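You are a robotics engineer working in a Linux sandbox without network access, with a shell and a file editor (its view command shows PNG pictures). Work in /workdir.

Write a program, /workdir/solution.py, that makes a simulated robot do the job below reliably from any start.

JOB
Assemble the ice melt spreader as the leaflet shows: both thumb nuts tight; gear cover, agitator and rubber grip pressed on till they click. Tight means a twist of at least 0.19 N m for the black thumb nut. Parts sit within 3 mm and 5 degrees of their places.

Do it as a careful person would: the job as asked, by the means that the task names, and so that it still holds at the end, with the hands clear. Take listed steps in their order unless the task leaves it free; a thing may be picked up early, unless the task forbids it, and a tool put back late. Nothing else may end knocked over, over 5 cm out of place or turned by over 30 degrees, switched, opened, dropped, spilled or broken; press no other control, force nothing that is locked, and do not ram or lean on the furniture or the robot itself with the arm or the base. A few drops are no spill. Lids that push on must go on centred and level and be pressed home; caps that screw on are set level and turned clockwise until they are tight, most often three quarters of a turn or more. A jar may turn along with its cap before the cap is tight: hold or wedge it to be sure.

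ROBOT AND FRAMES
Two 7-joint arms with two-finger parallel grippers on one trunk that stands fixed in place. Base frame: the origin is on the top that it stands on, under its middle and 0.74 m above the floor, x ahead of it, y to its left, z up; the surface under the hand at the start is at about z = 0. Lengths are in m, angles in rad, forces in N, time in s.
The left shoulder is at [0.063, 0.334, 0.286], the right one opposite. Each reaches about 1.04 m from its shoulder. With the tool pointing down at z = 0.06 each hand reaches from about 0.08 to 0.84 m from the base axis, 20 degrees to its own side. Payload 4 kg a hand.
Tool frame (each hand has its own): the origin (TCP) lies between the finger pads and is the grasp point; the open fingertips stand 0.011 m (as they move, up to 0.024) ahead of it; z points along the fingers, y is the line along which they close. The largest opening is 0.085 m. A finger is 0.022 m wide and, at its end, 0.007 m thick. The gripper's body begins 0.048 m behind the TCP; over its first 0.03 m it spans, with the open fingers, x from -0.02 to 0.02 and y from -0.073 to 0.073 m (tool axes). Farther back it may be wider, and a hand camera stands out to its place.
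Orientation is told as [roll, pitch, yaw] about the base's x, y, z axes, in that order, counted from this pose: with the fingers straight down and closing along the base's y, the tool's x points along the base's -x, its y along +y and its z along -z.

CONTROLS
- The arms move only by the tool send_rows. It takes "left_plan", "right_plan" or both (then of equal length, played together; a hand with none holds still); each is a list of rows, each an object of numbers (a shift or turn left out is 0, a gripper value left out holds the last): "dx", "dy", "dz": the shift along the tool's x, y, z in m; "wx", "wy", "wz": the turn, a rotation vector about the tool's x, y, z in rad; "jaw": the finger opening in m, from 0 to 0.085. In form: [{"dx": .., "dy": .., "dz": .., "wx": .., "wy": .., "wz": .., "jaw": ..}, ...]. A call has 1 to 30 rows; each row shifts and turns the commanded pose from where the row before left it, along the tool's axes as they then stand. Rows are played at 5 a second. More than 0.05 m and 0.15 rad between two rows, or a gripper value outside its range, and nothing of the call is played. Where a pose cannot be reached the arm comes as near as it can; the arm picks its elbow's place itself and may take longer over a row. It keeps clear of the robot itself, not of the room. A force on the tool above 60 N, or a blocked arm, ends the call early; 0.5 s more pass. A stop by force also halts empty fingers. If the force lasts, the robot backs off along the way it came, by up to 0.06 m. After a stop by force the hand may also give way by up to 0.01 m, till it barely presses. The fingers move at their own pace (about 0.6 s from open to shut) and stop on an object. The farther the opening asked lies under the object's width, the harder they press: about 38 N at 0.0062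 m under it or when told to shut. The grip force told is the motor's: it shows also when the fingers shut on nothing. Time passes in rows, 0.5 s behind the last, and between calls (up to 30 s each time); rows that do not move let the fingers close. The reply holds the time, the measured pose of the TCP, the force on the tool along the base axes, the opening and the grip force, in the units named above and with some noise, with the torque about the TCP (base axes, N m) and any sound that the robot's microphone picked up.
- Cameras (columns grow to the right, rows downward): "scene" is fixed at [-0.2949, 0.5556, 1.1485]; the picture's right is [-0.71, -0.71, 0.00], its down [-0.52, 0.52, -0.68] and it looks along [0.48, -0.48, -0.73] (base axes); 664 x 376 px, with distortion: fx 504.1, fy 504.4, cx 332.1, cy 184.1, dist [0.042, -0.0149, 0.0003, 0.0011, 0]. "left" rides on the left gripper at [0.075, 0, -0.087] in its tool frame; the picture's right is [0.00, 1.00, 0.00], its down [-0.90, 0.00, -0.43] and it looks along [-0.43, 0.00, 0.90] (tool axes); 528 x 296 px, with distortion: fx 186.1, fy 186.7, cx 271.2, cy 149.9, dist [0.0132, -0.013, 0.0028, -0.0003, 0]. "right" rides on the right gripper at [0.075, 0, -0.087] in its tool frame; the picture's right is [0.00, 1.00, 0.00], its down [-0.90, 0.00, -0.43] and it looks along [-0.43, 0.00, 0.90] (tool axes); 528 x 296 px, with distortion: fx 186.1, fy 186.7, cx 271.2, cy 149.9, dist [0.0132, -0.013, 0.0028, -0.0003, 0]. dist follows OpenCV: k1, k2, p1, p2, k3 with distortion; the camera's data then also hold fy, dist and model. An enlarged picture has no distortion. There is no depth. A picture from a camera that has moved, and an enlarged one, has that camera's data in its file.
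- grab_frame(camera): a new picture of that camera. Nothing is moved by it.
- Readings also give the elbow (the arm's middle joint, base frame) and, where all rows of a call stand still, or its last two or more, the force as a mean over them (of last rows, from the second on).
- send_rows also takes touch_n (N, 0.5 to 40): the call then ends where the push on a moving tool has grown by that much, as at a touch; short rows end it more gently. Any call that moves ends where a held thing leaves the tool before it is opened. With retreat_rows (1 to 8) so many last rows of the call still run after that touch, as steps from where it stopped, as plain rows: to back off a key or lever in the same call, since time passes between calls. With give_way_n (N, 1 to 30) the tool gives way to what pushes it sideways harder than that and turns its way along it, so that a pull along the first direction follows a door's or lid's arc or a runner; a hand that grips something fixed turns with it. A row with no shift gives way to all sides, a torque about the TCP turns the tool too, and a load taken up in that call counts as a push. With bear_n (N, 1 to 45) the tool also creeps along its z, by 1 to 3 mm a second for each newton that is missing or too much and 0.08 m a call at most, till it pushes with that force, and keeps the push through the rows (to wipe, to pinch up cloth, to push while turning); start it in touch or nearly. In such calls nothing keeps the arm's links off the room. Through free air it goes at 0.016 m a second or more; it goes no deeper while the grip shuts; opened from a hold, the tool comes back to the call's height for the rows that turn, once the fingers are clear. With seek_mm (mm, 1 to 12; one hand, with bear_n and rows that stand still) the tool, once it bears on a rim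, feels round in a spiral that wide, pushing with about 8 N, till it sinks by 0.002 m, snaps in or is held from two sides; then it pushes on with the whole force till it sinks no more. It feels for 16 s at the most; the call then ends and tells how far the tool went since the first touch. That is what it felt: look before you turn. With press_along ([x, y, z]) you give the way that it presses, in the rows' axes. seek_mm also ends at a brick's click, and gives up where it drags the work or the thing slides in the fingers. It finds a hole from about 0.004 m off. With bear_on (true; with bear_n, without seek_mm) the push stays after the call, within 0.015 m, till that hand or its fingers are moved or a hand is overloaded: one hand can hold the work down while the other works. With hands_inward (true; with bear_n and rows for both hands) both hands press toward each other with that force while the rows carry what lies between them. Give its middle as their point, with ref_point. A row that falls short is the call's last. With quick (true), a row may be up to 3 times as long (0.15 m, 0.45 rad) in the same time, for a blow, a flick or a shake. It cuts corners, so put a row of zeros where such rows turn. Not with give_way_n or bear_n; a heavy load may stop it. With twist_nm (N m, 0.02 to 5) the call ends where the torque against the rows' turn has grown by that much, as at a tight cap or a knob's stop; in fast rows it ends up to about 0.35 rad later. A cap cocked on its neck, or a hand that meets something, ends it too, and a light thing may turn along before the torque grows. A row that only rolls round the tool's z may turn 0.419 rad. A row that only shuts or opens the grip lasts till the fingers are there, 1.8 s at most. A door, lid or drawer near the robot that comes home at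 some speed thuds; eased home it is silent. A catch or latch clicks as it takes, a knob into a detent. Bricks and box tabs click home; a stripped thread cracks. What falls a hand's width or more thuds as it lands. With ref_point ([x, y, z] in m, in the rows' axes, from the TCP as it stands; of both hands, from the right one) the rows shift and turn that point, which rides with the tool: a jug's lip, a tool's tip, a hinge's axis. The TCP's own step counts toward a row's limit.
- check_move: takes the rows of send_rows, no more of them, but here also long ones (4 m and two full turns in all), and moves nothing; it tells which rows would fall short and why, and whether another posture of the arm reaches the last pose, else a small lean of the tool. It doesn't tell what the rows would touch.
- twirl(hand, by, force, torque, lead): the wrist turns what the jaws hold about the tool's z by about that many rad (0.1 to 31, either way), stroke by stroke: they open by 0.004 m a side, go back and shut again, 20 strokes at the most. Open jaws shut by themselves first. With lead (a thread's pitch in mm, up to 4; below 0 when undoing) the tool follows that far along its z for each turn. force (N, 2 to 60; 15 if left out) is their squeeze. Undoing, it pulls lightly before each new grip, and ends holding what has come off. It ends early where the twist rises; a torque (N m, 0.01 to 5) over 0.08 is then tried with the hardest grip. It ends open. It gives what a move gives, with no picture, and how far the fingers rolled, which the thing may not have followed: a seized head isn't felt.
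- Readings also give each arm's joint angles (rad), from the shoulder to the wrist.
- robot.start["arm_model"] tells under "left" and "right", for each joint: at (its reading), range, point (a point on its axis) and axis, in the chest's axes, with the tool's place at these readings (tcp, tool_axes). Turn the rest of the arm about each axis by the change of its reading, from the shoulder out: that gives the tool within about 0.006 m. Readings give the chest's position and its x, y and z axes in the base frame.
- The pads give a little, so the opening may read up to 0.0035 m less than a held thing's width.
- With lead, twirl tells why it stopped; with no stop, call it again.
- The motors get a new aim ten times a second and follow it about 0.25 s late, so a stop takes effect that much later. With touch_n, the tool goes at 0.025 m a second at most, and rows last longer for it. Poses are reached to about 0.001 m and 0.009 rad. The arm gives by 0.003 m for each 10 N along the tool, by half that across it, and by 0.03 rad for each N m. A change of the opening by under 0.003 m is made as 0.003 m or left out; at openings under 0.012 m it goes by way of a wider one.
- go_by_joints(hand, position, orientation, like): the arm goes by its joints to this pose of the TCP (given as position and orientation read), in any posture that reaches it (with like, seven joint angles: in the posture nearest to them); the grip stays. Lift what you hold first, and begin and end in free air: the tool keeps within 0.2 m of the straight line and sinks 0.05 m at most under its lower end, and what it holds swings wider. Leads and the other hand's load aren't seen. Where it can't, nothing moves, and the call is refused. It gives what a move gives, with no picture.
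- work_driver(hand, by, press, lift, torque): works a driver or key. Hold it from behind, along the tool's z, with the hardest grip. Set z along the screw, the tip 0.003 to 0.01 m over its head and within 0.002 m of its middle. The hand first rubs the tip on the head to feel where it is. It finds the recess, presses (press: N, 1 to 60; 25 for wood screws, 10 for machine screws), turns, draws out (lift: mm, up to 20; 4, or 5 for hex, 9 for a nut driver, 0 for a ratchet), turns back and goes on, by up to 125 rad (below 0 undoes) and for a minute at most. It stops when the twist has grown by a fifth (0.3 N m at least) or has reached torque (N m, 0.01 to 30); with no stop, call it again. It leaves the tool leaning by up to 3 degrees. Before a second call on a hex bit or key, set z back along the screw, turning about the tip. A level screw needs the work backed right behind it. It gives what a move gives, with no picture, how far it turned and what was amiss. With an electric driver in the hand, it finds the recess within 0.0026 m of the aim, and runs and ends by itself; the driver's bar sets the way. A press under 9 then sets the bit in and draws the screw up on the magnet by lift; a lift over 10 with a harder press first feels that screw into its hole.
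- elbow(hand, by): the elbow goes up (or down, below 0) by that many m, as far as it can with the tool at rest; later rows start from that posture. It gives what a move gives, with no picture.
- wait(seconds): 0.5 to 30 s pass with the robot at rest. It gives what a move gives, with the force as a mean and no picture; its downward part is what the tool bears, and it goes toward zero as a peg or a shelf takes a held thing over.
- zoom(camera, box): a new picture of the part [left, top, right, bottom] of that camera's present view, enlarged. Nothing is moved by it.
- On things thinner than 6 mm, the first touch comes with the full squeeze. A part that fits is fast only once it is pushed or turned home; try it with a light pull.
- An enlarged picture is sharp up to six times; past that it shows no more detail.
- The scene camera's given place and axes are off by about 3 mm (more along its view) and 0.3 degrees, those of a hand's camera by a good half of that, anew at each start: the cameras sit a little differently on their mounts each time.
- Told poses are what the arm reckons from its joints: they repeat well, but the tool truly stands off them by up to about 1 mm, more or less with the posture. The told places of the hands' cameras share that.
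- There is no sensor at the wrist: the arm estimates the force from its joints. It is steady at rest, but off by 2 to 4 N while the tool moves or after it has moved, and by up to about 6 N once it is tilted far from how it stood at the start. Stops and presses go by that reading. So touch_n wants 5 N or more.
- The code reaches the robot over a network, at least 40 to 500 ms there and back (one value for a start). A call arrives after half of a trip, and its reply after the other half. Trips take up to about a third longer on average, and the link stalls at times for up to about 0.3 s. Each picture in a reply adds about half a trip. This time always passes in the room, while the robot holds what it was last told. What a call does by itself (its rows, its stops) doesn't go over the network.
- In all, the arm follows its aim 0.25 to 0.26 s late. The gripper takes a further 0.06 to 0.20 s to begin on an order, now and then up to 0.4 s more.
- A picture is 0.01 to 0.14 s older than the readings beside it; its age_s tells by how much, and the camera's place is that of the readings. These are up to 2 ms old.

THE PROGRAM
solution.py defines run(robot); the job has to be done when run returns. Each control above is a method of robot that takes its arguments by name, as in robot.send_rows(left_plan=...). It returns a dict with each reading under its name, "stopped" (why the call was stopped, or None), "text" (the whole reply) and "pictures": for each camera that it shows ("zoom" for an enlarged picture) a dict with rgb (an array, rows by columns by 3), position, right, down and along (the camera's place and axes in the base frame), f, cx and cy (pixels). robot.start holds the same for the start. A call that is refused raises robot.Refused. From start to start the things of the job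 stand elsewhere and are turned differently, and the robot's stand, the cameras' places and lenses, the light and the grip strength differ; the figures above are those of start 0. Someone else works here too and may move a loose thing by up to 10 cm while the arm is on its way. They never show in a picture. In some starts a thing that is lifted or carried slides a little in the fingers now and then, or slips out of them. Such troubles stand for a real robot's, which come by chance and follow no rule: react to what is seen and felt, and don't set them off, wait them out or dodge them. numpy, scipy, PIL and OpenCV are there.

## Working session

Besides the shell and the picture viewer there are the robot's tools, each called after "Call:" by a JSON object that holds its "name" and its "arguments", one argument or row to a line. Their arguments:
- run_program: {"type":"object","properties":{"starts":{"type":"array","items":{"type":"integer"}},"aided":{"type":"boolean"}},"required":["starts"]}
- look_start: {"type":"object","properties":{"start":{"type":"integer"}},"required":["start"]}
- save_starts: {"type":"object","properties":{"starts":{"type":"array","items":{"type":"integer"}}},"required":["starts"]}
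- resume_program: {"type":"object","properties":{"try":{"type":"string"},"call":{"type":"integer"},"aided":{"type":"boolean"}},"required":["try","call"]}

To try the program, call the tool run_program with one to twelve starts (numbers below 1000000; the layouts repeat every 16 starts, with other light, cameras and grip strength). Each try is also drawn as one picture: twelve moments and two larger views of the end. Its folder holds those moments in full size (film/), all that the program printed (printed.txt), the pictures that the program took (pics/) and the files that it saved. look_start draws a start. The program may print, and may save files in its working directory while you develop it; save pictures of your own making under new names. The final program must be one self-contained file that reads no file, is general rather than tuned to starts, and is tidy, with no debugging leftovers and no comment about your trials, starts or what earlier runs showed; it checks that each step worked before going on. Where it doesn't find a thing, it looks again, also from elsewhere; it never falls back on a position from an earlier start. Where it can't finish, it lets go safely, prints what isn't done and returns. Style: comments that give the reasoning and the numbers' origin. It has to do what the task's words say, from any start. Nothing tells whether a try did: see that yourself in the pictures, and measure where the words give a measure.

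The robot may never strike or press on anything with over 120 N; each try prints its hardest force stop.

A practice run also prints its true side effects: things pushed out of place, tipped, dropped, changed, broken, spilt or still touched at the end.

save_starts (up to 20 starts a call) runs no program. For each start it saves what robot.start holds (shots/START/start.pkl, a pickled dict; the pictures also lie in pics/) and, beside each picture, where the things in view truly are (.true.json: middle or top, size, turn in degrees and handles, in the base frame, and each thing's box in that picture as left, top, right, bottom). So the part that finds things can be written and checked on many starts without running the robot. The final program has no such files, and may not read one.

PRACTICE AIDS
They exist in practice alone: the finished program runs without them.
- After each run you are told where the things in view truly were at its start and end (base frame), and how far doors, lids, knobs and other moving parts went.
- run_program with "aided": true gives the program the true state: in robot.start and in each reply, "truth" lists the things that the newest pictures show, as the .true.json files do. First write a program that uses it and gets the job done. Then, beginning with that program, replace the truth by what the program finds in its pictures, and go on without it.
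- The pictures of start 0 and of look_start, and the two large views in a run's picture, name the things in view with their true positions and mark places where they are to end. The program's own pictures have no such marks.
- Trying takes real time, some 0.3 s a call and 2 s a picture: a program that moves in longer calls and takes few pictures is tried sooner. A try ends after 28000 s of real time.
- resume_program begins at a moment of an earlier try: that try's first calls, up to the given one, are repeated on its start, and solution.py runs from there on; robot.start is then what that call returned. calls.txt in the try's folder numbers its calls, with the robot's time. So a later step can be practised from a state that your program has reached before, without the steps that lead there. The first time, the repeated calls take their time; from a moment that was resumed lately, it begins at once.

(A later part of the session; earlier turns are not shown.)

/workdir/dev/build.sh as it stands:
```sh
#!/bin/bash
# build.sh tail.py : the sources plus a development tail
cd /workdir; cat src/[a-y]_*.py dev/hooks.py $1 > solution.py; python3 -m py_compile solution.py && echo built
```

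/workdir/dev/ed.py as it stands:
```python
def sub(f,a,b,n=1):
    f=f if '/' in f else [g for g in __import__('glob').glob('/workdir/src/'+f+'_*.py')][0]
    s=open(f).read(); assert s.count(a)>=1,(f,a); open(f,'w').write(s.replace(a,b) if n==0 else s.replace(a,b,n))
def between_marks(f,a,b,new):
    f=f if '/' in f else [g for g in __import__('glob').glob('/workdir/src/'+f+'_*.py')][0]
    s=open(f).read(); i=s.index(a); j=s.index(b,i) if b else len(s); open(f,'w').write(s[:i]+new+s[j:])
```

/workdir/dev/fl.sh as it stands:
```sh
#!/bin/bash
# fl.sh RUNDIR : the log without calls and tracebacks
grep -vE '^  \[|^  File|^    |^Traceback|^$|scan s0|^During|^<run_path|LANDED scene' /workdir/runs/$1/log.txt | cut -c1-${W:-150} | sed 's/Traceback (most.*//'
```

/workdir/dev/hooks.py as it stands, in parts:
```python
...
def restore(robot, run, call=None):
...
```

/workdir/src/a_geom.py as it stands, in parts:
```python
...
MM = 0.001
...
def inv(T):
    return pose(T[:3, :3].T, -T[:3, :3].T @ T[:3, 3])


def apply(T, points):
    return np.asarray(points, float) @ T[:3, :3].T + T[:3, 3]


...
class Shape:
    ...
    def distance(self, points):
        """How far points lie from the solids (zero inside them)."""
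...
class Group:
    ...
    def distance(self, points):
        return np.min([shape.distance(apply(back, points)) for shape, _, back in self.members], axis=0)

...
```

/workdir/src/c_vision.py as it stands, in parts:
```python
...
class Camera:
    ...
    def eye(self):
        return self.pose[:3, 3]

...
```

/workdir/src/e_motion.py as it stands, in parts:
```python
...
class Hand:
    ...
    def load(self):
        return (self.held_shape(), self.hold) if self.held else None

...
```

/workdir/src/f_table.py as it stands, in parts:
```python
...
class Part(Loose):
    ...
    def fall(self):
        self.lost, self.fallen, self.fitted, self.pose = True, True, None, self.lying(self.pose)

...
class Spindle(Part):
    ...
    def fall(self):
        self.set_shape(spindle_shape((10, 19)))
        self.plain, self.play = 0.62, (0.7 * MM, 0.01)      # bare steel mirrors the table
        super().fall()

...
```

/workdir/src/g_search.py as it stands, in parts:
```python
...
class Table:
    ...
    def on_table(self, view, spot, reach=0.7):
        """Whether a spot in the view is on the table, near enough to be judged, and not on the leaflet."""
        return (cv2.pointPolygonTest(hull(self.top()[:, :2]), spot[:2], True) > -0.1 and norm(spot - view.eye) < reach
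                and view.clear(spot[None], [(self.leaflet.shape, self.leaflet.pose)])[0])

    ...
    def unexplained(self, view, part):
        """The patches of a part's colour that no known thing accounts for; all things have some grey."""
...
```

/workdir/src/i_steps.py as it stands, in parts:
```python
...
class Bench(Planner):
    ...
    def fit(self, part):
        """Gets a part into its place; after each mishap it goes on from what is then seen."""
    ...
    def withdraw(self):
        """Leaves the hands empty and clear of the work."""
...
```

```bash
cd /workdir; sed -n 425,470p runs/080_start341/log.txt | cut -c1-200 | grep -v '^    \|File'; python3 - <<'EOF'
import pickle
f=open('runs/080_start341/states.pkl','rb'); start=pickle.load(f)
import numpy as np
while True:
    try: s=pickle.load(f)
    except EOFError: break
    if s['call'] in (366,369,370):
        print(s['call'], [(i, None if t[0] is None else np.round(t[0][:3,3]*1000), t[1] is not None) for i,t in enumerate(s['things'])], s['more'])
EOF
```

```text
<run_path>.Trouble: the black thumb nut has slipped out

  [355] t628 l send_rows  p 417.2 -12.8 295.9 F 1 0 0 Tz 0.04 w 23.6  
  [356] t630 l send_rows  p 417.2 -12.8 295.9 F 1 0 0 Tz 0.05 w 85.2  
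n110 scan s0.00 d 0.0 0.0 0.0 r 0.0 0.0 0.0
  [359] t633 l go_by_joints  p 380.6 -154.9 163.6 F 0 1 1 Tz -0.08 w 85.2  
  [362] t638 l go_by_joints  p 374.4 160.0 457.2 F 1 -1 0 Tz -0.01 w 85.2  
  [363] t642 l go_by_joints  p 112.6 328.7 491.2 F 2 -0 0 Tz 0.06 w 85.2  
  [364] t645 r go_by_joints  p 324.3 -248.6 346.3 F -1 -0 0 Tz -0.11 w 85.2  
  [365] t648 r go_by_joints  p 321.2 -153.3 103.5 F -0 0 0 Tz 0.07 w 85.2  
n111 fallen black thumb nut s0.75 d -0.1 -11.1 -1.5 r -84.5 55.3 81.3
  shares 0.75 0.86 lean 90 roll -4 low 1.2 at 378 -159 14
MISHAP no hand can right the black thumb nut Traceback (most recent call last):
<run_path>.Trouble: no hand can right the black thumb nut

  [369] t664 l send_rows  p 112.7 328.6 491.2 F 1 -1 0 Tz 0.08 w 85.2  
  [370] t665 l send_rows  p 112.7 328.6 491.2 F 1 -0 0 Tz 0.06 w 85.2  
n112 scan s0.00 d 0.0 0.0 0.0 r 0.0 0.0 0.0
366 [(0, array([ 60., 330.,   0.]), False), (1, array([  60., -330.,    0.]), False), (2, array([ 460., -204.,   -0.]), False), (3, array([ 460., -204.,   25.]), True), (4, array([ 475., -206.,   50.]), True), (5, array([ 460., -204.,   50.]), True), (6, array([ 460., -204.,   86.]), True), (7, array([ 459., -204.,  110.]), True), (8, array([419., -10.,   0.]), False), (9, array([306., -65.,  -0.]), False), (10, array([531.,  76.,   0.]), False), (11, array([ 399., -521.,    0.]), False), (12, array([  88., -109.,   13.]), False), (13, array([ 533., -490.,    0.]), False), (14, array([ 220., -562.,   -1.]), False), (15, array([417., -22.,   0.]), False), (16, array([ 510., -349.,   -2.]), False), (17, array([ 682., -163.,    0.]), False), (18, array([0., 0., 0.]), False)] {'busy': 0, 'pushed': True, 'lost': [None, None, False, False, False, False, False, False, True, False, False, False, False, False, False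, False, False, None, None], 'clicked': [False, False, True, False, False, False, False, False, False, False, False, False], 'hands': [(array([[ 2.48639502e-01, -9.29704728e-01,  2.71712196e-01,
        -5.66527587e-03],
       [-9.65869880e-01, -2.59016515e-01, -2.41237698e-03,
         3.33803196e-05],
       [ 7.26207443e-02, -2.61838814e-01, -9.62375531e-01,
         2.93385046e-02],
       [ 0.00000000e+00,  0.00000000e+00,  0.00000000e+00,
         1.00000000e+00]]), (array([[ 2.50000000e-01, -9.65925826e-01,  6.69872981e-02,
        -5.65850981e-04],
       [-9.33012702e-01, -2.58819045e-01, -2.50000000e-01,
         2.11178461e-03],
       [ 2.58819045e-01,  0.00000000e+00, -9.65925826e-01,
         2.90990875e-02],
       [ 0.00000000e+00,  0.00000000e+00,  0.00000000e+00,
         1.00000000e+00]]), 0.025, 1.0, False), 0.085), (array([[ 9.66086362e-01,  2.58076781e-01,  8.57414528e-03,
         4.41662804e-04],
       [ 2.58045853e-01, -9.66121931e-01,  4.55541604e-03,
         2.59418670e-05],
       [ 9.45931690e-03, -2.18840268e-03, -9.99952865e-01,
         3.68440169e-02],
       [ 0.00000000e+00,  0.00000000e+00,  0.00000000e+00,
         1.00000000e+00]]), (array([[ 0.96592583,  0.25881905,  0.        ,  0.        ],
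       [ 0.25881905, -0.96592583,  0.        ,  0.        ],
       [ 0.        ,  0.        , -1.        ,  0.03682364],
       [ 0.        ,  0.        ,  0.        ,  1.        ]]), 0.02, 0.0, True), 0.085)]}
369 [(0, array([ 60., 330.,   0.]), False), (1, array([  60., -330.,    0.]), False), (2, array([ 460., -204.,   -0.]), False), (3, array([ 460., -204.,   25.]), True), (4, array([ 475., -206.,   50.]), True), (5, array([ 460., -204.,   50.]), True), (6, array([ 460., -204.,   86.]), True), (7, array([ 459., -204.,  110.]), True), (8, array([ 381., -166.,    0.]), False), (9, array([306., -65.,  -0.]), False), (10, array([531.,  76.,   0.]), False), (11, array([ 399., -521.,    0.]), False), (12, array([  88., -109.,   13.]), False), (13, array([ 533., -490.,    0.]), False), (14, array([ 220., -562.,   -1.]), False), (15, array([417., -22.,   0.]), False), (16, array([ 510., -349.,   -2.]), False), (17, array([ 682., -163.,    0.]), False), (18, array([0., 0., 0.]), False)] {'busy': 0, 'pushed': True, 'lost': [None, None, False, False, False, False, False, False, True, False, False, False, False, False, False, False, False, None, None], 'clicked': [False, False, True, False, False, False, False, False, False, False, False, False], 'hands': [(array([[ 2.48639502e-01, -9.29704728e-01,  2.71712196e-01,
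        -5.66527587e-03],
       [-9.65869880e-01, -2.59016515e-01, -2.41237698e-03,
         3.33803196e-05],
       [ 7.26207443e-02, -2.61838814e-01, -9.62375531e-01,
         2.93385046e-02],
       [ 0.00000000e+00,  0.00000000e+00,  0.00000000e+00,
         1.00000000e+00]]), (array([[ 2.50000000e-01, -9.65925826e-01,  6.69872981e-02,
        -5.65850981e-04],
       [-9.33012702e-01, -2.58819045e-01, -2.50000000e-01,
         2.11178461e-03],
       [ 2.58819045e-01,  0.00000000e+00, -9.65925826e-01,
         2.90990875e-02],
       [ 0.00000000e+00,  0.00000000e+00,  0.00000000e+00,
         1.00000000e+00]]), 0.025, 1.0, False), 0.085), (array([[ 9.66086362e-01,  2.58076781e-01,  8.57414528e-03,
         4.41662804e-04],
       [ 2.58045853e-01, -9.66121931e-01,  4.55541604e-03,
         2.59418670e-05],
       [ 9.45931690e-03, -2.18840268e-03, -9.99952865e-01,
         3.68440169e-02],
       [ 0.00000000e+00,  0.00000000e+00,  0.00000000e+00,
         1.00000000e+00]]), (array([[ 0.96592583,  0.25881905,  0.        ,  0.        ],
       [ 0.25881905, -0.96592583,  0.        ,  0.        ],
       [ 0.        ,  0.        , -1.        ,  0.03682364],
       [ 0.        ,  0.        ,  0.        ,  1.        ]]), 0.02, 0.0, True), 0.085)]}
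370 [(0, array([ 60., 330.,   0.]), False), (1, array([  60., -330.,    0.]), False), (2, array([ 460., -204.,   -0.]), False), (3, array([ 460., -204.,   25.]), True), (4, array([ 475., -206.,   50.]), True), (5, array([ 460., -204.,   50.]), True), (6, array([ 460., -204.,   86.]), True), (7, array([ 459., -204.,  110.]), True), (8, array([ 381., -166.,    0.]), False), (9, array([306., -65.,  -0.]), False), (10, array([531.,  76.,   0.]), False), (11, array([ 399., -521.,    0.]), False), (12, array([  88., -109.,   13.]), False), (13, array([ 533., -490.,    0.]), False), (14, array([ 220., -562.,   -1.]), False), (15, array([417., -22.,   0.]), False), (16, array([ 510., -349.,   -2.]), False), (17, array([ 682., -163.,    0.]), False), (18, array([0., 0., 0.]), False)] {'busy': 0, 'pushed': True, 'lost': [None, None, False, False, False, False, False, False, True, False, False, False, False, False, False, False, False, None, None], 'clicked': [False, False, True, False, False, False, False, False, False, False, False, False], 'hands': [(array([[ 2.48639502e-01, -9.29704728e-01,  2.71712196e-01,
        -5.66527587e-03],
       [-9.65869880e-01, -2.59016515e-01, -2.41237698e-03,
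         3.33803196e-05],
       [ 7.26207443e-02, -2.61838814e-01, -9.62375531e-01,
         2.93385046e-02],
       [ 0.00000000e+00,  0.00000000e+00,  0.00000000e+00,
         1.00000000e+00]]), (array([[ 2.50000000e-01, -9.65925826e-01,  6.69872981e-02,
        -5.65850981e-04],
       [-9.33012702e-01, -2.58819045e-01, -2.50000000e-01,
         2.11178461e-03],
       [ 2.58819045e-01,  0.00000000e+00, -9.65925826e-01,
         2.90990875e-02],
       [ 0.00000000e+00,  0.00000000e+00,  0.00000000e+00,
         1.00000000e+00]]), 0.025, 1.0, False), 0.085), (array([[ 9.66086362e-01,  2.58076781e-01,  8.57414528e-03,
         4.41662804e-04],
       [ 2.58045853e-01, -9.66121931e-01,  4.55541604e-03,
         2.59418670e-05],
       [ 9.45931690e-03, -2.18840268e-03, -9.99952865e-01,
         3.68440169e-02],
       [ 0.00000000e+00,  0.00000000e+00,  0.00000000e+00,
         1.00000000e+00]]), (array([[ 0.96592583,  0.25881905,  0.        ,  0.        ],
       [ 0.25881905, -0.96592583,  0.        ,  0.        ],
       [ 0.        ,  0.        , -1.        ,  0.03682364],
       [ 0.        ,  0.        ,  0.        ,  1.        ]]), 0.02, 0.0, True), 0.085)]}
```

```bash
cd /workdir; cat src/g_search.py
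```

```text
# ---------------------------------------------------------------- finding things on the table

# Colours as log(red / green), log(blue / green) and log(green), each less the table's own value, which
# takes out a camera's cast and gain. Black, grey and white count as one, since shading mixes them up.
COLOURS = {'table': [(0, 0, 0.1), (0, 0, -0.5)], 'wood': [(0.13, -0.09, -0.25)], 'blue': [(-0.42, 0.6, -0.9)],
           'yellow': [(0.17, -0.75, -0.1)], 'orange': [(0.52, -0.26, -0.3)], 'red': [(0.8, 0, -0.9)],
           'plain': [(-0.02, 0.08, -1.2), (-0.05, 0.16, -0.5), (-0.03, 0.14, 0.1)]}

ANY_WAY = (4 * MM,) * 3 + (0.12,) * 3       # the freedom of a fit to a part that has fallen


def colour_masks(view, table):
    """For each colour the pixels that have it. table holds points that mostly show the bare top."""
    logs = np.log(view.rgb.astype(np.float32) + 8)
    tint = logs[..., [0, 2, 1]] - logs[..., [1, 1, 1]] * (1, 1, 0)
    x, y = np.round(view.project(table[view.clear(table)])).astype(int).T
    tint -= np.median(tint[y, x], axis=0) if len(x) else 0
    distances = [np.min([np.linalg.norm((tint - sample) * (1, 1, 0.2), axis=2) for sample in samples], axis=0)
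                 for samples in COLOURS.values()]
    nearest = np.argmin(distances, axis=0)
    masks = {name: np.uint8(nearest == i) for i, name in enumerate(COLOURS)}
    # Where blue blends into the table's beige, the pixels look grey.
    masks['plain'][cv2.dilate(masks['blue'], np.ones((5, 5))) > 0] = 0
    # The sieve's ribs are too thin to show a colour, but they are darker than the gaps between them.
    masks['mesh'] = np.uint8(cv2.morphologyEx(logs[..., 1], cv2.MORPH_BLACKHAT, np.ones((9, 9))) > 0.3)
    return masks


def hull(pixels):
    return cv2.convexHull(np.float32(pixels))


def centroid(outline):
    moments = cv2.moments(outline)
    return np.array([moments['m10'], moments['m01']]) / max(moments['m00'], 1e-6)


def patches(mask):
    """The convex outlines of a mask's patches; small gaps are closed, as those between a sieve's ribs."""
    count, labels, stats, _ = cv2.connectedComponentsWithStats(cv2.morphologyEx(mask, cv2.MORPH_CLOSE, np.ones((3, 3))))
    corners = np.array([(0.5, 0), (-0.5, 0), (0, 0.5), (0, -0.5)])[:, None]
    return [hull(np.vstack(np.argwhere(labels == i)[:, ::-1] + corners)) for i in range(1, count) if stats[i, 4] > 12]


def placings(view, patch, thing, rests):
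    """Poses in which the thing's mark would cover this patch, with the shares of overlap, the best first."""
    found, area, mark = [], cv2.contourArea(patch), thing.mark()
    for rest in rests:
        for angle in thing.spins(rest):
            T = turn(z=angle) @ rest
            middle = apply(T, mark).mean(0)
            spot = view.on_level(centroid(patch), middle[2])[0]
            T = shift(*spot - middle) @ T
            outline = hull(view.project(apply(T, mark)))
            if not (thing.fallen or 0.25 < area / cv2.contourArea(outline) < 4):
                break
            T = shift(*spot - view.on_level(centroid(outline), middle[2])[0]) @ T
            outline = outline + np.float32(centroid(patch) - centroid(outline))
            common = cv2.intersectConvexConvex(outline, patch)[0]
            found.append((common / (area + cv2.contourArea(outline) - common), T))
    return sorted(found, key=FIRST, reverse=True)


class Table:
    """The two hands, and the things that they have found."""

    def __init__(self, robot):
        self.robot, self.room = robot, Room()
        self.hands = [Hand(robot, name, self.room) for name in ('left', 'right')]
        self.hands[0].other, self.hands[1].other = self.hands[::-1]
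        self.body, self.parts = Body('spreader body', body_shape(), 'blue', 360), part_list()
        self.holder, self.rest = Loose('spindle holder', holder_shape(), 'wood', 90), Loose('crank rest', rest_shape(), 'wood', 360)
        self.leaflet, self.trunk = Thing('spreader leaflet', leaflet_shape(), 20 * MM), Thing('trunk', trunk_shape(), 10 * MM)
        self.trunk.pose = np.eye(4)
        self.room.things += [self.body, *self.parts, self.holder, self.rest, self.leaflet, self.trunk]

    def mounted(self):
        return [part for part in self.parts if part.fitted is not None]

    def assembly(self, without=None):
        return Group([(self.body.shape, np.eye(4))] + [(p.shape, p.fitted) for p in self.mounted() if p is not without])

    def set_body(self, T):
        self.body.pose = T
        for part in self.mounted():
            part.pose = T @ part.fitted

    def known(self):
        astray = self.mounted() if self.body.lost else []
        return [thing for thing in self.room.things
                if thing.pose is not None and not getattr(thing, 'lost', False) and thing not in astray]

    def around(self, thing, point):
        """The other things that may hide what lies at this point."""
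        return [(other.shape, other.pose) for other in self.known()
                if other is not thing and norm(other.centre() - point) < other.radius + 0.15]

    def top(self, grow=0.0):
        """Points on the table's top, which is 1.3 m wide and 0.86 m deep, before and beside the leaflet."""
        points = [(x, y, 0) for x in np.arange(-0.68 - grow, 0.05 + grow, 0.03) for y in np.arange(-0.6 - grow, 0.61 + grow, 0.03)]
        return apply(self.leaflet.pose, [p for p in points if p[0] < -0.1 or abs(p[1]) > 0.23])

    def find_leaflet(self):
        """The leaflet is the one tall thing on the table and stands at its far edge, before the wall."""
        shape = self.leaflet.shape
        face = np.array([(-95 + 143 * s, y, 3 + 261 * s) for s in np.linspace(0.05, 0.95, 12) for y in range(-195, 196, 26)]) * MM
        guesses = [turn(z=angle * DEG) @ shift(x, y) for angle in range(-72, 73, 4)
                   for x in np.arange(0.3, 0.9, 0.125) for y in np.arange(-0.5, 0.51, 0.125)]
        for attempt in range(3):
            views = [hand.look() for hand in self.hands] + [View(self.hands[0].call('grab_frame', camera='scene')['pictures']['scene'])]
            found = []
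            for _, T in sweep(views, shape, guesses, grid(0.09, 0.015), 0.015, keep=15):
                spins = [spun(T, angle * DEG, T[:3, 3]) for angle in range(-2, 3)]
                score, T = sweep(views, shape, spins, grid(0.016, 0.004), 0.004)[0]
                # Planks and table edges also make long lines, but only print has edges in all directions.
                busy = [0.0]
                for view in views:
                    x, y = np.round(view.project(apply(T, face)[view.clear(apply(T, face))])).astype(int).T
                    busy += list(view.slopes(0.015 / view.pixel(T[:3, 3]))[:, y, x].min(0))
                found.append((score * min(1, np.percentile(busy, 30) / 0.035), T))
            score, T = max(found, key=FIRST)
            say(f'leaflet {score:.2f}', against(self.leaflet, T))  # DEV
            if score > 0.36 - 0.03 * attempt:
                self.leaflet.pose, self.room.wall = T, T @ shift(0.12)
                return
            # Up and toward its own shoulder a hand meets nothing, and it sees more of the table.
            for hand in self.hands:
                hand.move(shift(*0.06 * (unit((hand.arm.shoulder - hand.tool[:3, 3]) * (1, 1, 0)) + UP)) @ hand.aim)
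        raise Trouble('the leaflet is not to be seen')

    def missing(self):
        """The things that are to be looked for, the largest first: they may hold or mimic smaller ones."""
        return sorted([thing for thing in self.room.things if getattr(thing, 'lost', False)], key=lambda thing: -thing.radius)

    def right_way_round(self, thing, shape, views, T, others):
        """Of the pose T and its look-alike, the one that the pictures so far have favoured in sum."""
        twin = thing.twin(T)
        if twin is not None:
            twin = locate(views, shape, twin, thing.freedom(), thing.fit_frame, 4 * MM, (0.0,), others)[1]
            thing.lead += support(views, shape, T, others)[0] - support(views, shape, twin, others)[0]
            say(f'  flip lead {thing.lead:.2f}', against(thing, T))  # DEV
        T, thing.lead = twin if thing.lead < 0 else T, abs(thing.lead)
        return T

    def confirm(self, hand, thing, guesses):
        """Tries the guesses on an enlarged picture, and takes the thing as found if one of them fits."""
        shape = self.assembly() if thing is self.body else thing.shape
        others = self.around(thing, thing.centre(guesses[0]))
        if hand.camera(hand.tool, hand.width).clear(apply(guesses[0], thing.outline), others).mean() < 0.5:
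            return
        views = [hand.look(np.vstack([apply(T, shape.outline()) for T in guesses]), 10 * MM)]
        found = sweep(views, shape, guesses, grid(12 * MM, 2 * MM), 2 * MM, others, 5)
        share, T = best_fit(views, shape, [T for _, T in found], thing.freedom(), thing.fit_frame, others, 4 * MM)
        # The fit may have caught on edges next to the right ones, so its surroundings are tried too.
        if 0.4 < share < 0.85:
            spins = np.arange(-6, 7) * 1.5 * MM / thing.radius
            share, T = locate(views, shape, T, thing.freedom(), thing.fit_frame, 9 * MM, spins, others)
        note('find ' + thing.name, share, T, T, views, shape, others)  # DEV
        (say if share > 0.55 else log)(f'  {thing.name.split()[-1]} {share:.2f}', against(thing, T))  # DEV
        if share > thing.plain:
            thing.lost, thing.fallen, thing.lead = False, False, 0.0
            thing.pose = self.right_way_round(thing, shape, views, T, others)
            if thing is self.body:
                self.set_body(thing.pose)

    def on_table(self, view, spot, reach=0.7):
        """Whether a spot in the view is on the table, near enough to be judged, and not on the leaflet."""
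        return (cv2.pointPolygonTest(hull(self.top()[:, :2]), spot[:2], True) > -0.1 and norm(spot - view.eye) < reach
                and view.clear(spot[None], [(self.leaflet.shape, self.leaflet.pose)])[0])

    def scan(self, hand):
        """Looks for the missing things where the hand's camera shows patches of their colours."""
        hand.calibrate()
        view = hand.look()
        note('scan', 0, np.eye(4), np.eye(4), [view], Shape(), [])  # DEV
        seen = {colour: patches(mask) for colour, mask in colour_masks(view, self.top()).items() if colour != 'table'}
        if self.body.lost and self.mounted():
            # The parts on it hide its colour, so it is looked for by its edges, around where it stood.
            spins = [spun(self.body.pose, angle, self.body.centre()) for angle in np.arange(60) * 6 * DEG]
            self.confirm(hand, self.body, [T for _, T in sweep([view], self.assembly(), spins, grid(0.12, 6 * MM), 6 * MM)])
        for thing in [thing for thing in self.missing() if not thing.fallen]:
            taken = [hull(view.project(apply(other.pose, other.outline))) for other in self.known()
                     if (other is not self.rest or thing.colour != 'red') and view.clear(other.centre()[None])[0]]
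            free = [patch for patch in seen[thing.colour]
                    if all(cv2.pointPolygonTest(outline, centroid(patch), False) < 0 for outline in taken)]
            options = []
            for found in filter(None, (placings(view, patch, thing, thing.rests()) for patch in free)):
                # A small mark tells nothing of the heading, so all poses that do fairly well are kept.
                least = max(0.4, (found[0][0] - 0.12) * (thing.mark() is thing.outline))
                if found[0][0] > least and self.on_table(view, apply(found[0][1], thing.mark()).mean(0)):
                    options.append((found[0][0], [T for overlap, T in found if overlap > least]))
            for _, guesses in sorted(options, key=FIRST, reverse=True)[:3]:
                if thing.lost:
                    self.confirm(hand, thing, guesses)
        # The spindle's steel mirrors the table, so it is looked for in its holder.
        if self.parts[0].lost and not self.holder.lost and view.clear(self.holder.centre()[None])[0]:
            self.confirm(hand, self.parts[0], [self.holder.pose @ upright(0, 0, angle * DEG, 5 * MM) for angle in range(0, 30, 5)])
        for part in [thing for thing in self.missing() if thing.fallen][:1]:
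            self.scan_for_fallen(view, part)

    # -- parts that may lie any way up

    def unexplained(self, view, part):
        """The patches of a part's colour that no known thing accounts for; all things have some grey."""
        mask = colour_masks(view, self.top())[part.colour]
        alike = [(other.shape, other.pose) for other in self.known()
                 if part.colour in ('plain', 'mesh') or getattr(other, 'colour', part.colour) == part.colour]
        for solid in (apply(T, solid) for shape, T in alike + view.screens[:1] for solid in shape.solids()):
            if apply(inv(view.pose), solid)[:, 2].min() > 5 * MM:
                outline = np.int32(hull(view.project(solid)))
                cv2.fillConvexPoly(mask, outline, 0)
                cv2.polylines(mask, [outline], True, 0, 1 + int(5 * MM * view.f / view.eye[2]))
        return patches(mask)

    def under(self, view, patch, others):
        """The height of the first thing that the line of sight through the patch meets."""
        ray = np.linspace(view.eye, view.on_level(centroid(patch), 0)[0], 200)
        return max([0.0] + [z for shape, T in others for z in ray[shape.distance(apply(inv(T), ray)) == 0, 2]])

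    def look_around(self, part, rim, border):
        """Close pictures, from two sides, of a fallen part whose patch has this rim."""
        spot, options, views = rim.mean(0), [], []
        points = np.vstack([rim, spot + grid(border, border / 2)])
        # Under the shelf the hand has to keep back from the spot.
        for hand, yaw, height, back in itertools.product(self.hands, np.arange(8) * np.pi / 4, (0.05, 0.11, 0.17), (0, 0.06, 0.12)):
            T = upright(*(spot - back * self.room.wall[:3, 0])[:2], yaw, spot[2] + 2 * part.radius + height) @ DOWN
            q, camera = hand.arm.solve(T, 0.2), hand.camera(T, hand.width)
            if q is not None and hand.clearance(q, hand.width, avoid=hand.other.shoulder) > 0.02:
                options.append((height + 2 * back + 1 - camera.clear(points, self.around(part, spot)).mean(), hand, T, q, camera.eye))

        def cost(option):
            plain, hand, _, q, eye = option
            alike = sum(max(0.7 - norm(unit(eye - spot) - unit(view.eye - spot)), 0) for view in views)
            return plain + alike + 0.03 * norm(q - hand.q)

        for _ in range(min(4, len(options))):
            options.sort(key=cost)
            _, hand, T, _, _ = options.pop(0)
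            with contextlib.suppress(Trouble):
                if len(views) < 2:
                    hand.travel(T)
                    hand.calibrate()
                    views.append(hand.look(rim, border))
        return views

    def fit_fallen(self, part, views, spot):
        """The pose, any way up, that fits the part best to the patch at this spot, if there is a patch."""
        others, guesses, whole = self.around(part, spot), [], part.mark() is part.outline
        for view in views:
            pixel = view.project(spot)
            for patch in sorted(self.unexplained(view, part), key=lambda patch: cv2.pointPolygonTest(patch, pixel, True))[-1:]:
                levels = {0.0, self.under(view, patch, others)}
                guesses.append(placings(view, patch, part, [raised(rest, z) for rest in part.tumbles() for z in levels]))
        if not guesses:
            return None
        guesses = max(guesses, key=lambda found: found[0][0])
        # The less of it shows its colour, the farther off may a guess be.
        shifts = grid(8 * MM + whole * part.radius * (1 - guesses[0][0]), 2.5 * MM)
        fits = [T for _, T in sweep(views, part.shape, [T for _, T in guesses[:600 if whole else None]], shifts, 2.5 * MM, others, 20)]
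        # A fit may catch on a highlight beside the right edge, so each is also tried tipped a little.
        tips, shifts = grid(8 * DEG, 4 * DEG, np.eye(3)), grid(4.5 * MM, 1.5 * MM, np.eye(3))
        for keep in (8, 3, 1):
            for T in list(fits):
                near = sweep(views, part.shape, [nudge(T, (0, 0, 0, *tip), part.fit_frame(T)) for tip in tips], shifts, 1.5 * MM, others, 2)
                fits += [refine(views, part.shape, T, ANY_WAY, part.fit_frame(T), others, 4 * MM) for _, T in near]
            fits = sorted(fits, key=lambda T: evidence(views, part.shape, T, others), reverse=True)[:keep]
        return fits[0]

    def grounded(self, part, T, others):
        """The fitted pose, set on the table unless another thing props the part. A fit errs by up to 7 mm in
        height; one that floats or sinks farther, or lies within another thing, is no pose at all."""
        low, bulk = apply(T, part.corners)[:, 2].min(), apply(T, part.bulk)
        gaps = np.min([bulk[:, 2] + 1] + [shape.distance(apply(inv(place), bulk)) for shape, place in others], axis=0)
        error = min(low, 0) if gaps.min() < 4 * MM else low
        return raised(T, -error) if abs(error) < 7 * MM and np.mean(gaps == 0) < 0.15 else None

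    def scan_for_fallen(self, view, part):
        """Tries the patches near where the part fell. Chance has many poses to choose from, so a fit has to
        hold in two pictures."""
        spots = []
        for patch in self.unexplained(view, part):
            rim = view.on_level(patch[:, 0], 0.015 + self.under(view, patch, self.around(part, part.centre())))
            size = cdist(rim, rim).max()
            if 12 * MM < size < 3.5 * part.radius and self.on_table(view, rim.mean(0), 1.5 * view.eye[2]):
                spots.append((norm(rim.mean(0) - part.centre()), rim, max(2 * part.radius - size, 0) + 15 * MM))
        for _, rim, border in sorted(spots, key=FIRST)[:3]:
            views, others = self.look_around(part, rim, border), self.around(part, rim.mean(0))
            T = self.fit_fallen(part, views, rim.mean(0))
            if T is None:
                continue
            # The camera's place errs by up to a millimetre from posture to posture.
            shares = [best_fit([close], part.shape, [T], (MM, MM, MM, 0, 0, 0), part.fit_frame, others)[0] for close in views]
            note('fallen ' + part.name, min(shares), T, shift(*rim.mean(0)), views, part.shape, others)  # DEV
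            say(f'  shares {f1(shares, 1, 2)} lean {lean(T) / DEG:.0f} roll {roll(T) / DEG:.0f} low {apply(T, part.corners)[:, 2].min() / MM:.1f} at {f1(part.centre(T), n=0)}')  # DEV
            T = self.grounded(part, T if part.period else T @ turn(z=-roll(T)), others)
            if T is not None and min(shares) > part.plain - 0.12:
                usual = shift(*(part.centre(T) - part.centre(part.lying(T))) * (1, 1, 0)) @ part.lying(T)
                part.fallen = part.tipped(T) > 8 * DEG or norm(part.centre(usual) - part.centre(T)) > 3 * MM
                part.pose = T if part.fallen else refine(views, part.shape, usual, part.freedom(), part.fit_frame(usual), others)
                part.lost, part.lead = False, 0.0
                return

    # -- searching

    def covered(self, hand, T, points):
        """Which points the hand's camera would see well, with the tool at T."""
        camera = hand.camera(T, hand.width, hand.load())
        near = np.linalg.norm((points - camera.eye)[:, :2], axis=1) < 0.8 * camera.eye[2]
        return near & camera.inside(camera.project(points), 25) & camera.clear(points)

    def search(self, wanted, near):
        """Looks from place to place till the wanted things are found, first around the point near."""
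        points = self.top()
        interest = 1 / (1 + (np.linalg.norm(points - near, axis=1) / (0.15 if len(wanted) < 3 else 0.6)) ** 2)
        for hand in self.hands:
            seen = self.covered(hand, hand.tool, points)
            if interest[seen].sum() > 0.1 * interest.sum() and hand.tool[2, 3] > 0.2 and any(thing.lost for thing in wanted):
                self.scan(hand)
                interest[seen] *= 0.25
        places = []
        for hand, spot, yaw in itertools.product(self.hands, grid(0.6, 0.12) + (0.39, 0, 0.3), np.arange(4) * np.pi / 2):
            T = shift(*spot) @ turn(z=yaw) @ DOWN
            q = hand.arm.solve(T, 0.3) if any(thing.lost for thing in wanted) else None
            if q is not None and hand.clearance(q, hand.width, load=hand.held and (hand.held, hand.hold)) > 0.04:
                places.append((hand, T, q, self.covered(hand, T, points)))
        for _ in range(10):
            if not places or not any(thing.lost for thing in wanted):
                break
            # A hand that holds a part is left at rest if the other one can do as well.
            worth = [interest[seen].sum() / (4 + norm(q - hand.q) + strain(hand, q) + 6 * bool(hand.held)) for hand, _, q, seen in places]
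            hand, T, _, seen = places.pop(int(np.argmax(worth)))
            try:
                hand.travel(T)
            except Trouble:
                continue
            log('lookout', hand.name, f1(T[:3, 3], n=0), f'{heading(T @ DOWN) / DEG:.0f}')  # DEV
            self.scan(hand)
            interest[seen] *= 0.25

    def find(self, things):
        """Makes sure that these things are found. If one stays missing, it may have been knocked over, or
        another may have been taken for it."""
        for thing, doubt in itertools.product(things, (False, True)):
            if thing.lost:
                near = apply(self.leaflet.pose, (-0.35, 0, 0)) if thing.pose is None else thing.centre()
                for other in self.parts if doubt else []:
                    other.lost |= other.fitted is None and all(hand.held is not other for hand in self.hands)
                if doubt and thing in self.parts and thing.pose is not None:
                    thing.fall()
                # The spindle is found by its holder, and the crank's rest may have been moved along with it.
                self.holder.lost |= thing is self.parts[0]
                self.rest.lost |= thing is self.parts[1]
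                self.search([thing], near * (1, 1, 0))
            if thing.lost and doubt:
                raise Trouble(f'the {thing.name} is not to be found')
```

```bash
cd /workdir; cat > dev/tail12.py <<'EOF'


def run(robot):
    b = restore(robot, '080_start341', 368)
    nut = b.parts[5]
    nut.fall()
    b.fit(nut)
    b.withdraw()
EOF
dev/build.sh dev/tail12.py
```

```text
built
```

Call:
{"name": "resume_program", "arguments": {
  "try": "080_start341",
  "call": 368
}}

```text
start 341: the program ran to its end; ended at 1575 s after 328 calls; force stops 0; side effects: none; picture: runs/082_start341/film.png
truly, at the start (base frame, m): spreader body middle [0.435, -0.201, 0.061], turned -7.0 degrees; gear spindle middle [0.418, -0.022, 0.064], turned -97.0 degrees; gear crank middle [0.28, -0.361, 0.025], turned 149.0 degrees; spinner disc middle [0.144, 0.155, 0.011], turned 155.0 degrees; hopper deck middle [0.544, 0.219, 0.009], turned 157.0 degrees; flow disc middle [0.531, 0.076, 0.01], turned -96.0 degrees; hopper middle [0.532, -0.491, 0.04], turned -143.0 degrees; lump sieve middle [0.22, -0.561, 0.012], turned 21.0 degrees; gear cover middle [0.228, -0.222, 0.018], turned -151.0 degrees; black thumb nut middle [0.306, -0.067, 0.008], turned 127.0 degrees; black thumb nut middle [0.384, -0.354, 0.008], turned -28.0 degrees; agitator middle [0.399, -0.522, 0.009], turned -8.0 degrees; rubber grip middle [0.133, -0.103, 0.015], turned 7.0 degrees; spreader leaflet middle [0.682, -0.164, 0.133], turned -90.0 degrees; spindle holder middle [0.418, -0.022, 0.008], turned -97.0 degrees; crank rest middle [0.51, -0.347, 0.027], turned -90.0 degrees
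truly, at the end (base frame, m): spreader body middle [0.432, -0.202, 0.061], turned -9.0 degrees; gear spindle middle [0.458, -0.206, 0.084], turned 51.0 degrees; spinner disc middle [0.458, -0.206, 0.097], turned 171.0 degrees; hopper deck middle [0.457, -0.206, 0.119], turned 171.0 degrees; flow disc middle [0.531, 0.076, 0.01], turned -96.0 degrees; hopper middle [0.532, -0.491, 0.04], turned -143.0 degrees; lump sieve middle [0.22, -0.561, 0.012], turned 21.0 degrees; gear cover middle [0.465, -0.207, 0.068], turned -9.0 degrees; black thumb nut middle [0.306, -0.067, 0.008], turned 127.0 degrees; black thumb nut middle [0.4, -0.238, 0.121], turned -159.0 degrees; agitator middle [0.399, -0.522, 0.009], turned -8.0 degrees; rubber grip middle [0.133, -0.103, 0.015], turned 7.0 degrees; crank rest middle [0.51, -0.347, 0.027], turned -90.0 degrees; spindle holder middle [0.418, -0.022, 0.008], turned -97.0 degrees; spreader leaflet middle [0.682, -0.164, 0.133], turned -90.0 degrees
Mishap: no hand can get at the black thumb nut.
```

```bash
cd /workdir; W=200 dev/fl.sh 082_start341 | grep -v '^n[0-9]* \(body\|black\|gripped\|hold\|check\)' | head -50; grep -A12 'dragged' runs/082_start341/log.txt | cut -c1-200 | head -40
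```

```text
n2 fallen black thumb nut s0.79 d 3.5 -16.1 -2.8 r -83.4 58.1 84.4
  shares 0.79 0.79 lean 89 roll 0 low -0.2 at 378 -159 12
== black thumb nut: dragged by right, tilt 30 way -12.9 48.3 0.0
n5 fallen black thumb nut s0.58 d -3.3 38.7 6.8 r 12.8 109.1 -13.4
  shares 0.58 0.61 lean 109 roll -3 low 5.2 at 58 -29 19
MISHAP no hand can get at the black thumb nut 
n7 fallen black thumb nut s0.00 d 8.4 15.3 61.7 r -71.4 48.1 75.9
  shares 0.00 0.63 lean 78 roll -10 low 64.8 at 49 273 78
STUCK start 50.0 goal 22.1 spots 8 0.00 -0.85 0.00 1.70 -0.00 1.85 -0.00 | 1.78 0.86 0.00 1.19 0.00 1.09 -2.57 | 0.00 -0.85 -0.00 1.70 0.00 1.85 0.00
n9 fallen black thumb nut s0.00 d -28.9 -34.1 -1.7 r 30.3 50.7 -50.4
  shares 0.86 0.00 lean 57 roll 3 low 3.0 at 26 -295 17
lookout right 150 0 300 180
lookout left 510 120 300 180
n12 fallen black thumb nut s0.68 d -12.8 -10.9 -2.8 r 38.2 173.8 2.1
  shares 0.72 0.68 lean 178 roll 46 low -3.3 at 371 -147 5
== black thumb nut: carried by right, tilts 45 45 w 25 cost 3.2 to 404 74 lean 178 -> 90
width 25.2 of 25.0
n19 fallen black thumb nut s0.80 d 5.7 -8.7 -2.5 r -91.8 50.8 89.6
  shares 0.83 0.80 lean 90 roll -2 low -0.0 at 400 79 12
== black thumb nut: carried by right, tilts 45 45 w 25 cost 3.0 to 400 80 lean 90 -> 0
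width 25.2 of 25.0
n26 fallen black thumb nut s0.74 d 1.9 -0.4 -14.5 r -5.0 -1.9 137.8
  shares 0.80 0.74 lean 4 roll -42 low -0.3 at 401 79 8
== black thumb nut: left, tilt 0 cost 1.5
width 25.2 of 25.0
  8 touch h 7.6 off -0.6 -0.5 rot -0.0 0.3 -0.1
twirled None h 5.6 q 1.07 0.99 0.13 0.77 -0.12 1.38 -1.25
twirled None h 1.2 q 1.07 0.99 0.12 0.77 -0.11 1.38 -1.25
twirled the twist at the wrist rose to the torqu h 0.5 q 1.07 0.99 0.12 0.79 -0.10 1.36 -1.26
grip 38 idle -0.00 twists 0.19 0.33 0.12 0.18 0.34 0.39 Fz 4
checked 0.8 0.2 -0.0 rot 0.6 -1.2 -0.0
== black thumb nut: dragged by right, tilt 30 way -12.9 48.3 0.0
  [380] t701 l go_by_joints  p 373.3 161.8 454.3 F -0 0 -0 Tz -0.04 w 85.2  
  [381] t704 l go_by_joints  p 112.3 328.6 491.1 F -0 -1 -0 Tz -0.08 w 85.2  
  [382] t706 r go_by_joints  p 332.6 -295.9 375.1 F -0 0 -0 Tz -0.03 w 85.2  
  [383] t709 r go_by_joints  p 377.4 -156.9 141.1 F 0 2 -1 Tz -0.08 w 85.2  
n3 black thumb nut s0.82 d -0.7 0.7 1.9 r 0.0 0.0 -0.6
  [386] t713 r send_rows  p 377.6 -157.2 141.3 F 1 2 -0 Tz -0.09 w 0.0  
  [387] t717 r send_rows {'touch_n': 8} p 377.1 -157.1 60.3 F 1 1 -1 Tz -0.15 w 0.0  
  [388] t720 r send_rows {'touch_n': 6} p 377.6 -157.4 51.2 F 1 1 0 Tz -0.20 w 0.0 stopped in row 10 (right hand): TOUCH 
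  [389] t724 r send_rows {'bear_n': 6, 'press_along': [0.5, -0.0, 0.87]} p 365.5 -107.8 32.2 F 1 1 0 Tz -0.11 w 0.0  
  [390] t726 r send_rows  p 365.2 -108.6 51.6 F -0 1 -0 Tz -0.10 w 0.0  
  [392] t728 r send_rows  p 365.3 -108.6 51.4 F -0 1 -1 Tz -0.10 w 7.9  
  [393] t730 r send_rows  p 365.4 -107.8 92.2 F 0 0 -1 Tz -0.16 w 7.9  
```

```bash
cd /workdir; grep -n -A8 'def trunk_shape' src/b_parts.py; python3 dev/show.py runs/082_start341 2 1 4 5 2>&1 | tail -3
```

```text
141:def trunk_shape():
142-    """The robot's middle post, in the base frame: a foot, a plate and a pole that leans backward."""
143-    s = Shape().tube(54, 0, 60).box(-110, 55, -26, 26, 60, 112)
144-    for z in range(100, 900, 50):
145-        s.tube(28, z, z + 50, (-20 - 0.25 * (z - 75), 0))
146-    return s
```

View /tmp/a.png

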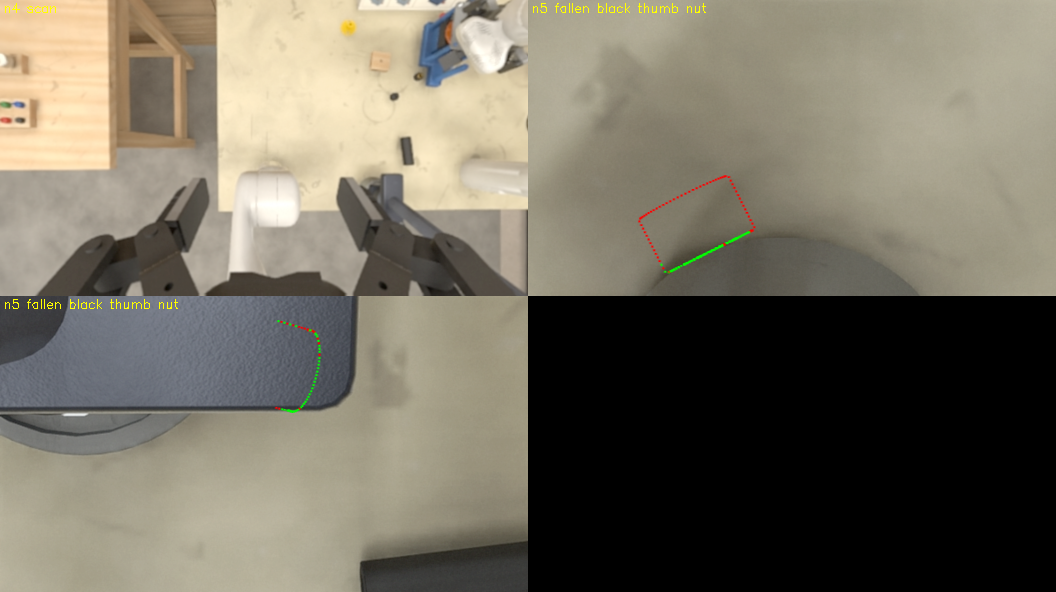

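```bash
cd /workdir; python3 - <<'EOF'
import sys; sys.path.insert(0,'dev')
from ed import *
sub('g', """        spots = []
        for patch in self.unexplained(view, part):
""", """        spots, posts = [], (self.trunk, *(hand.column for hand in self.hands))
        for patch in self.unexplained(view, part):
""")
sub('g', """            size = cdist(rim, rim).max()
            if 12 * MM < size < 3.5 * part.radius and self.on_table(view, rim.mean(0), 1.5 * view.eye[2]):
""", """            size = cdist(rim, rim).max()
            # The robot's own feet are grey and a little wider than their models.
            if any(post.shape.distance(apply(inv(post.pose), rim)).mean() < 25 * MM for post in posts):
                continue
            if 12 * MM < size < 3.5 * part.radius and self.on_table(view, rim.mean(0), 1.5 * view.eye[2]):
""")
EOF
rm -rf bak/src_v1; cp -r src bak/src_v1; dev/build.sh dev/tail0.py
```

```text
built
```

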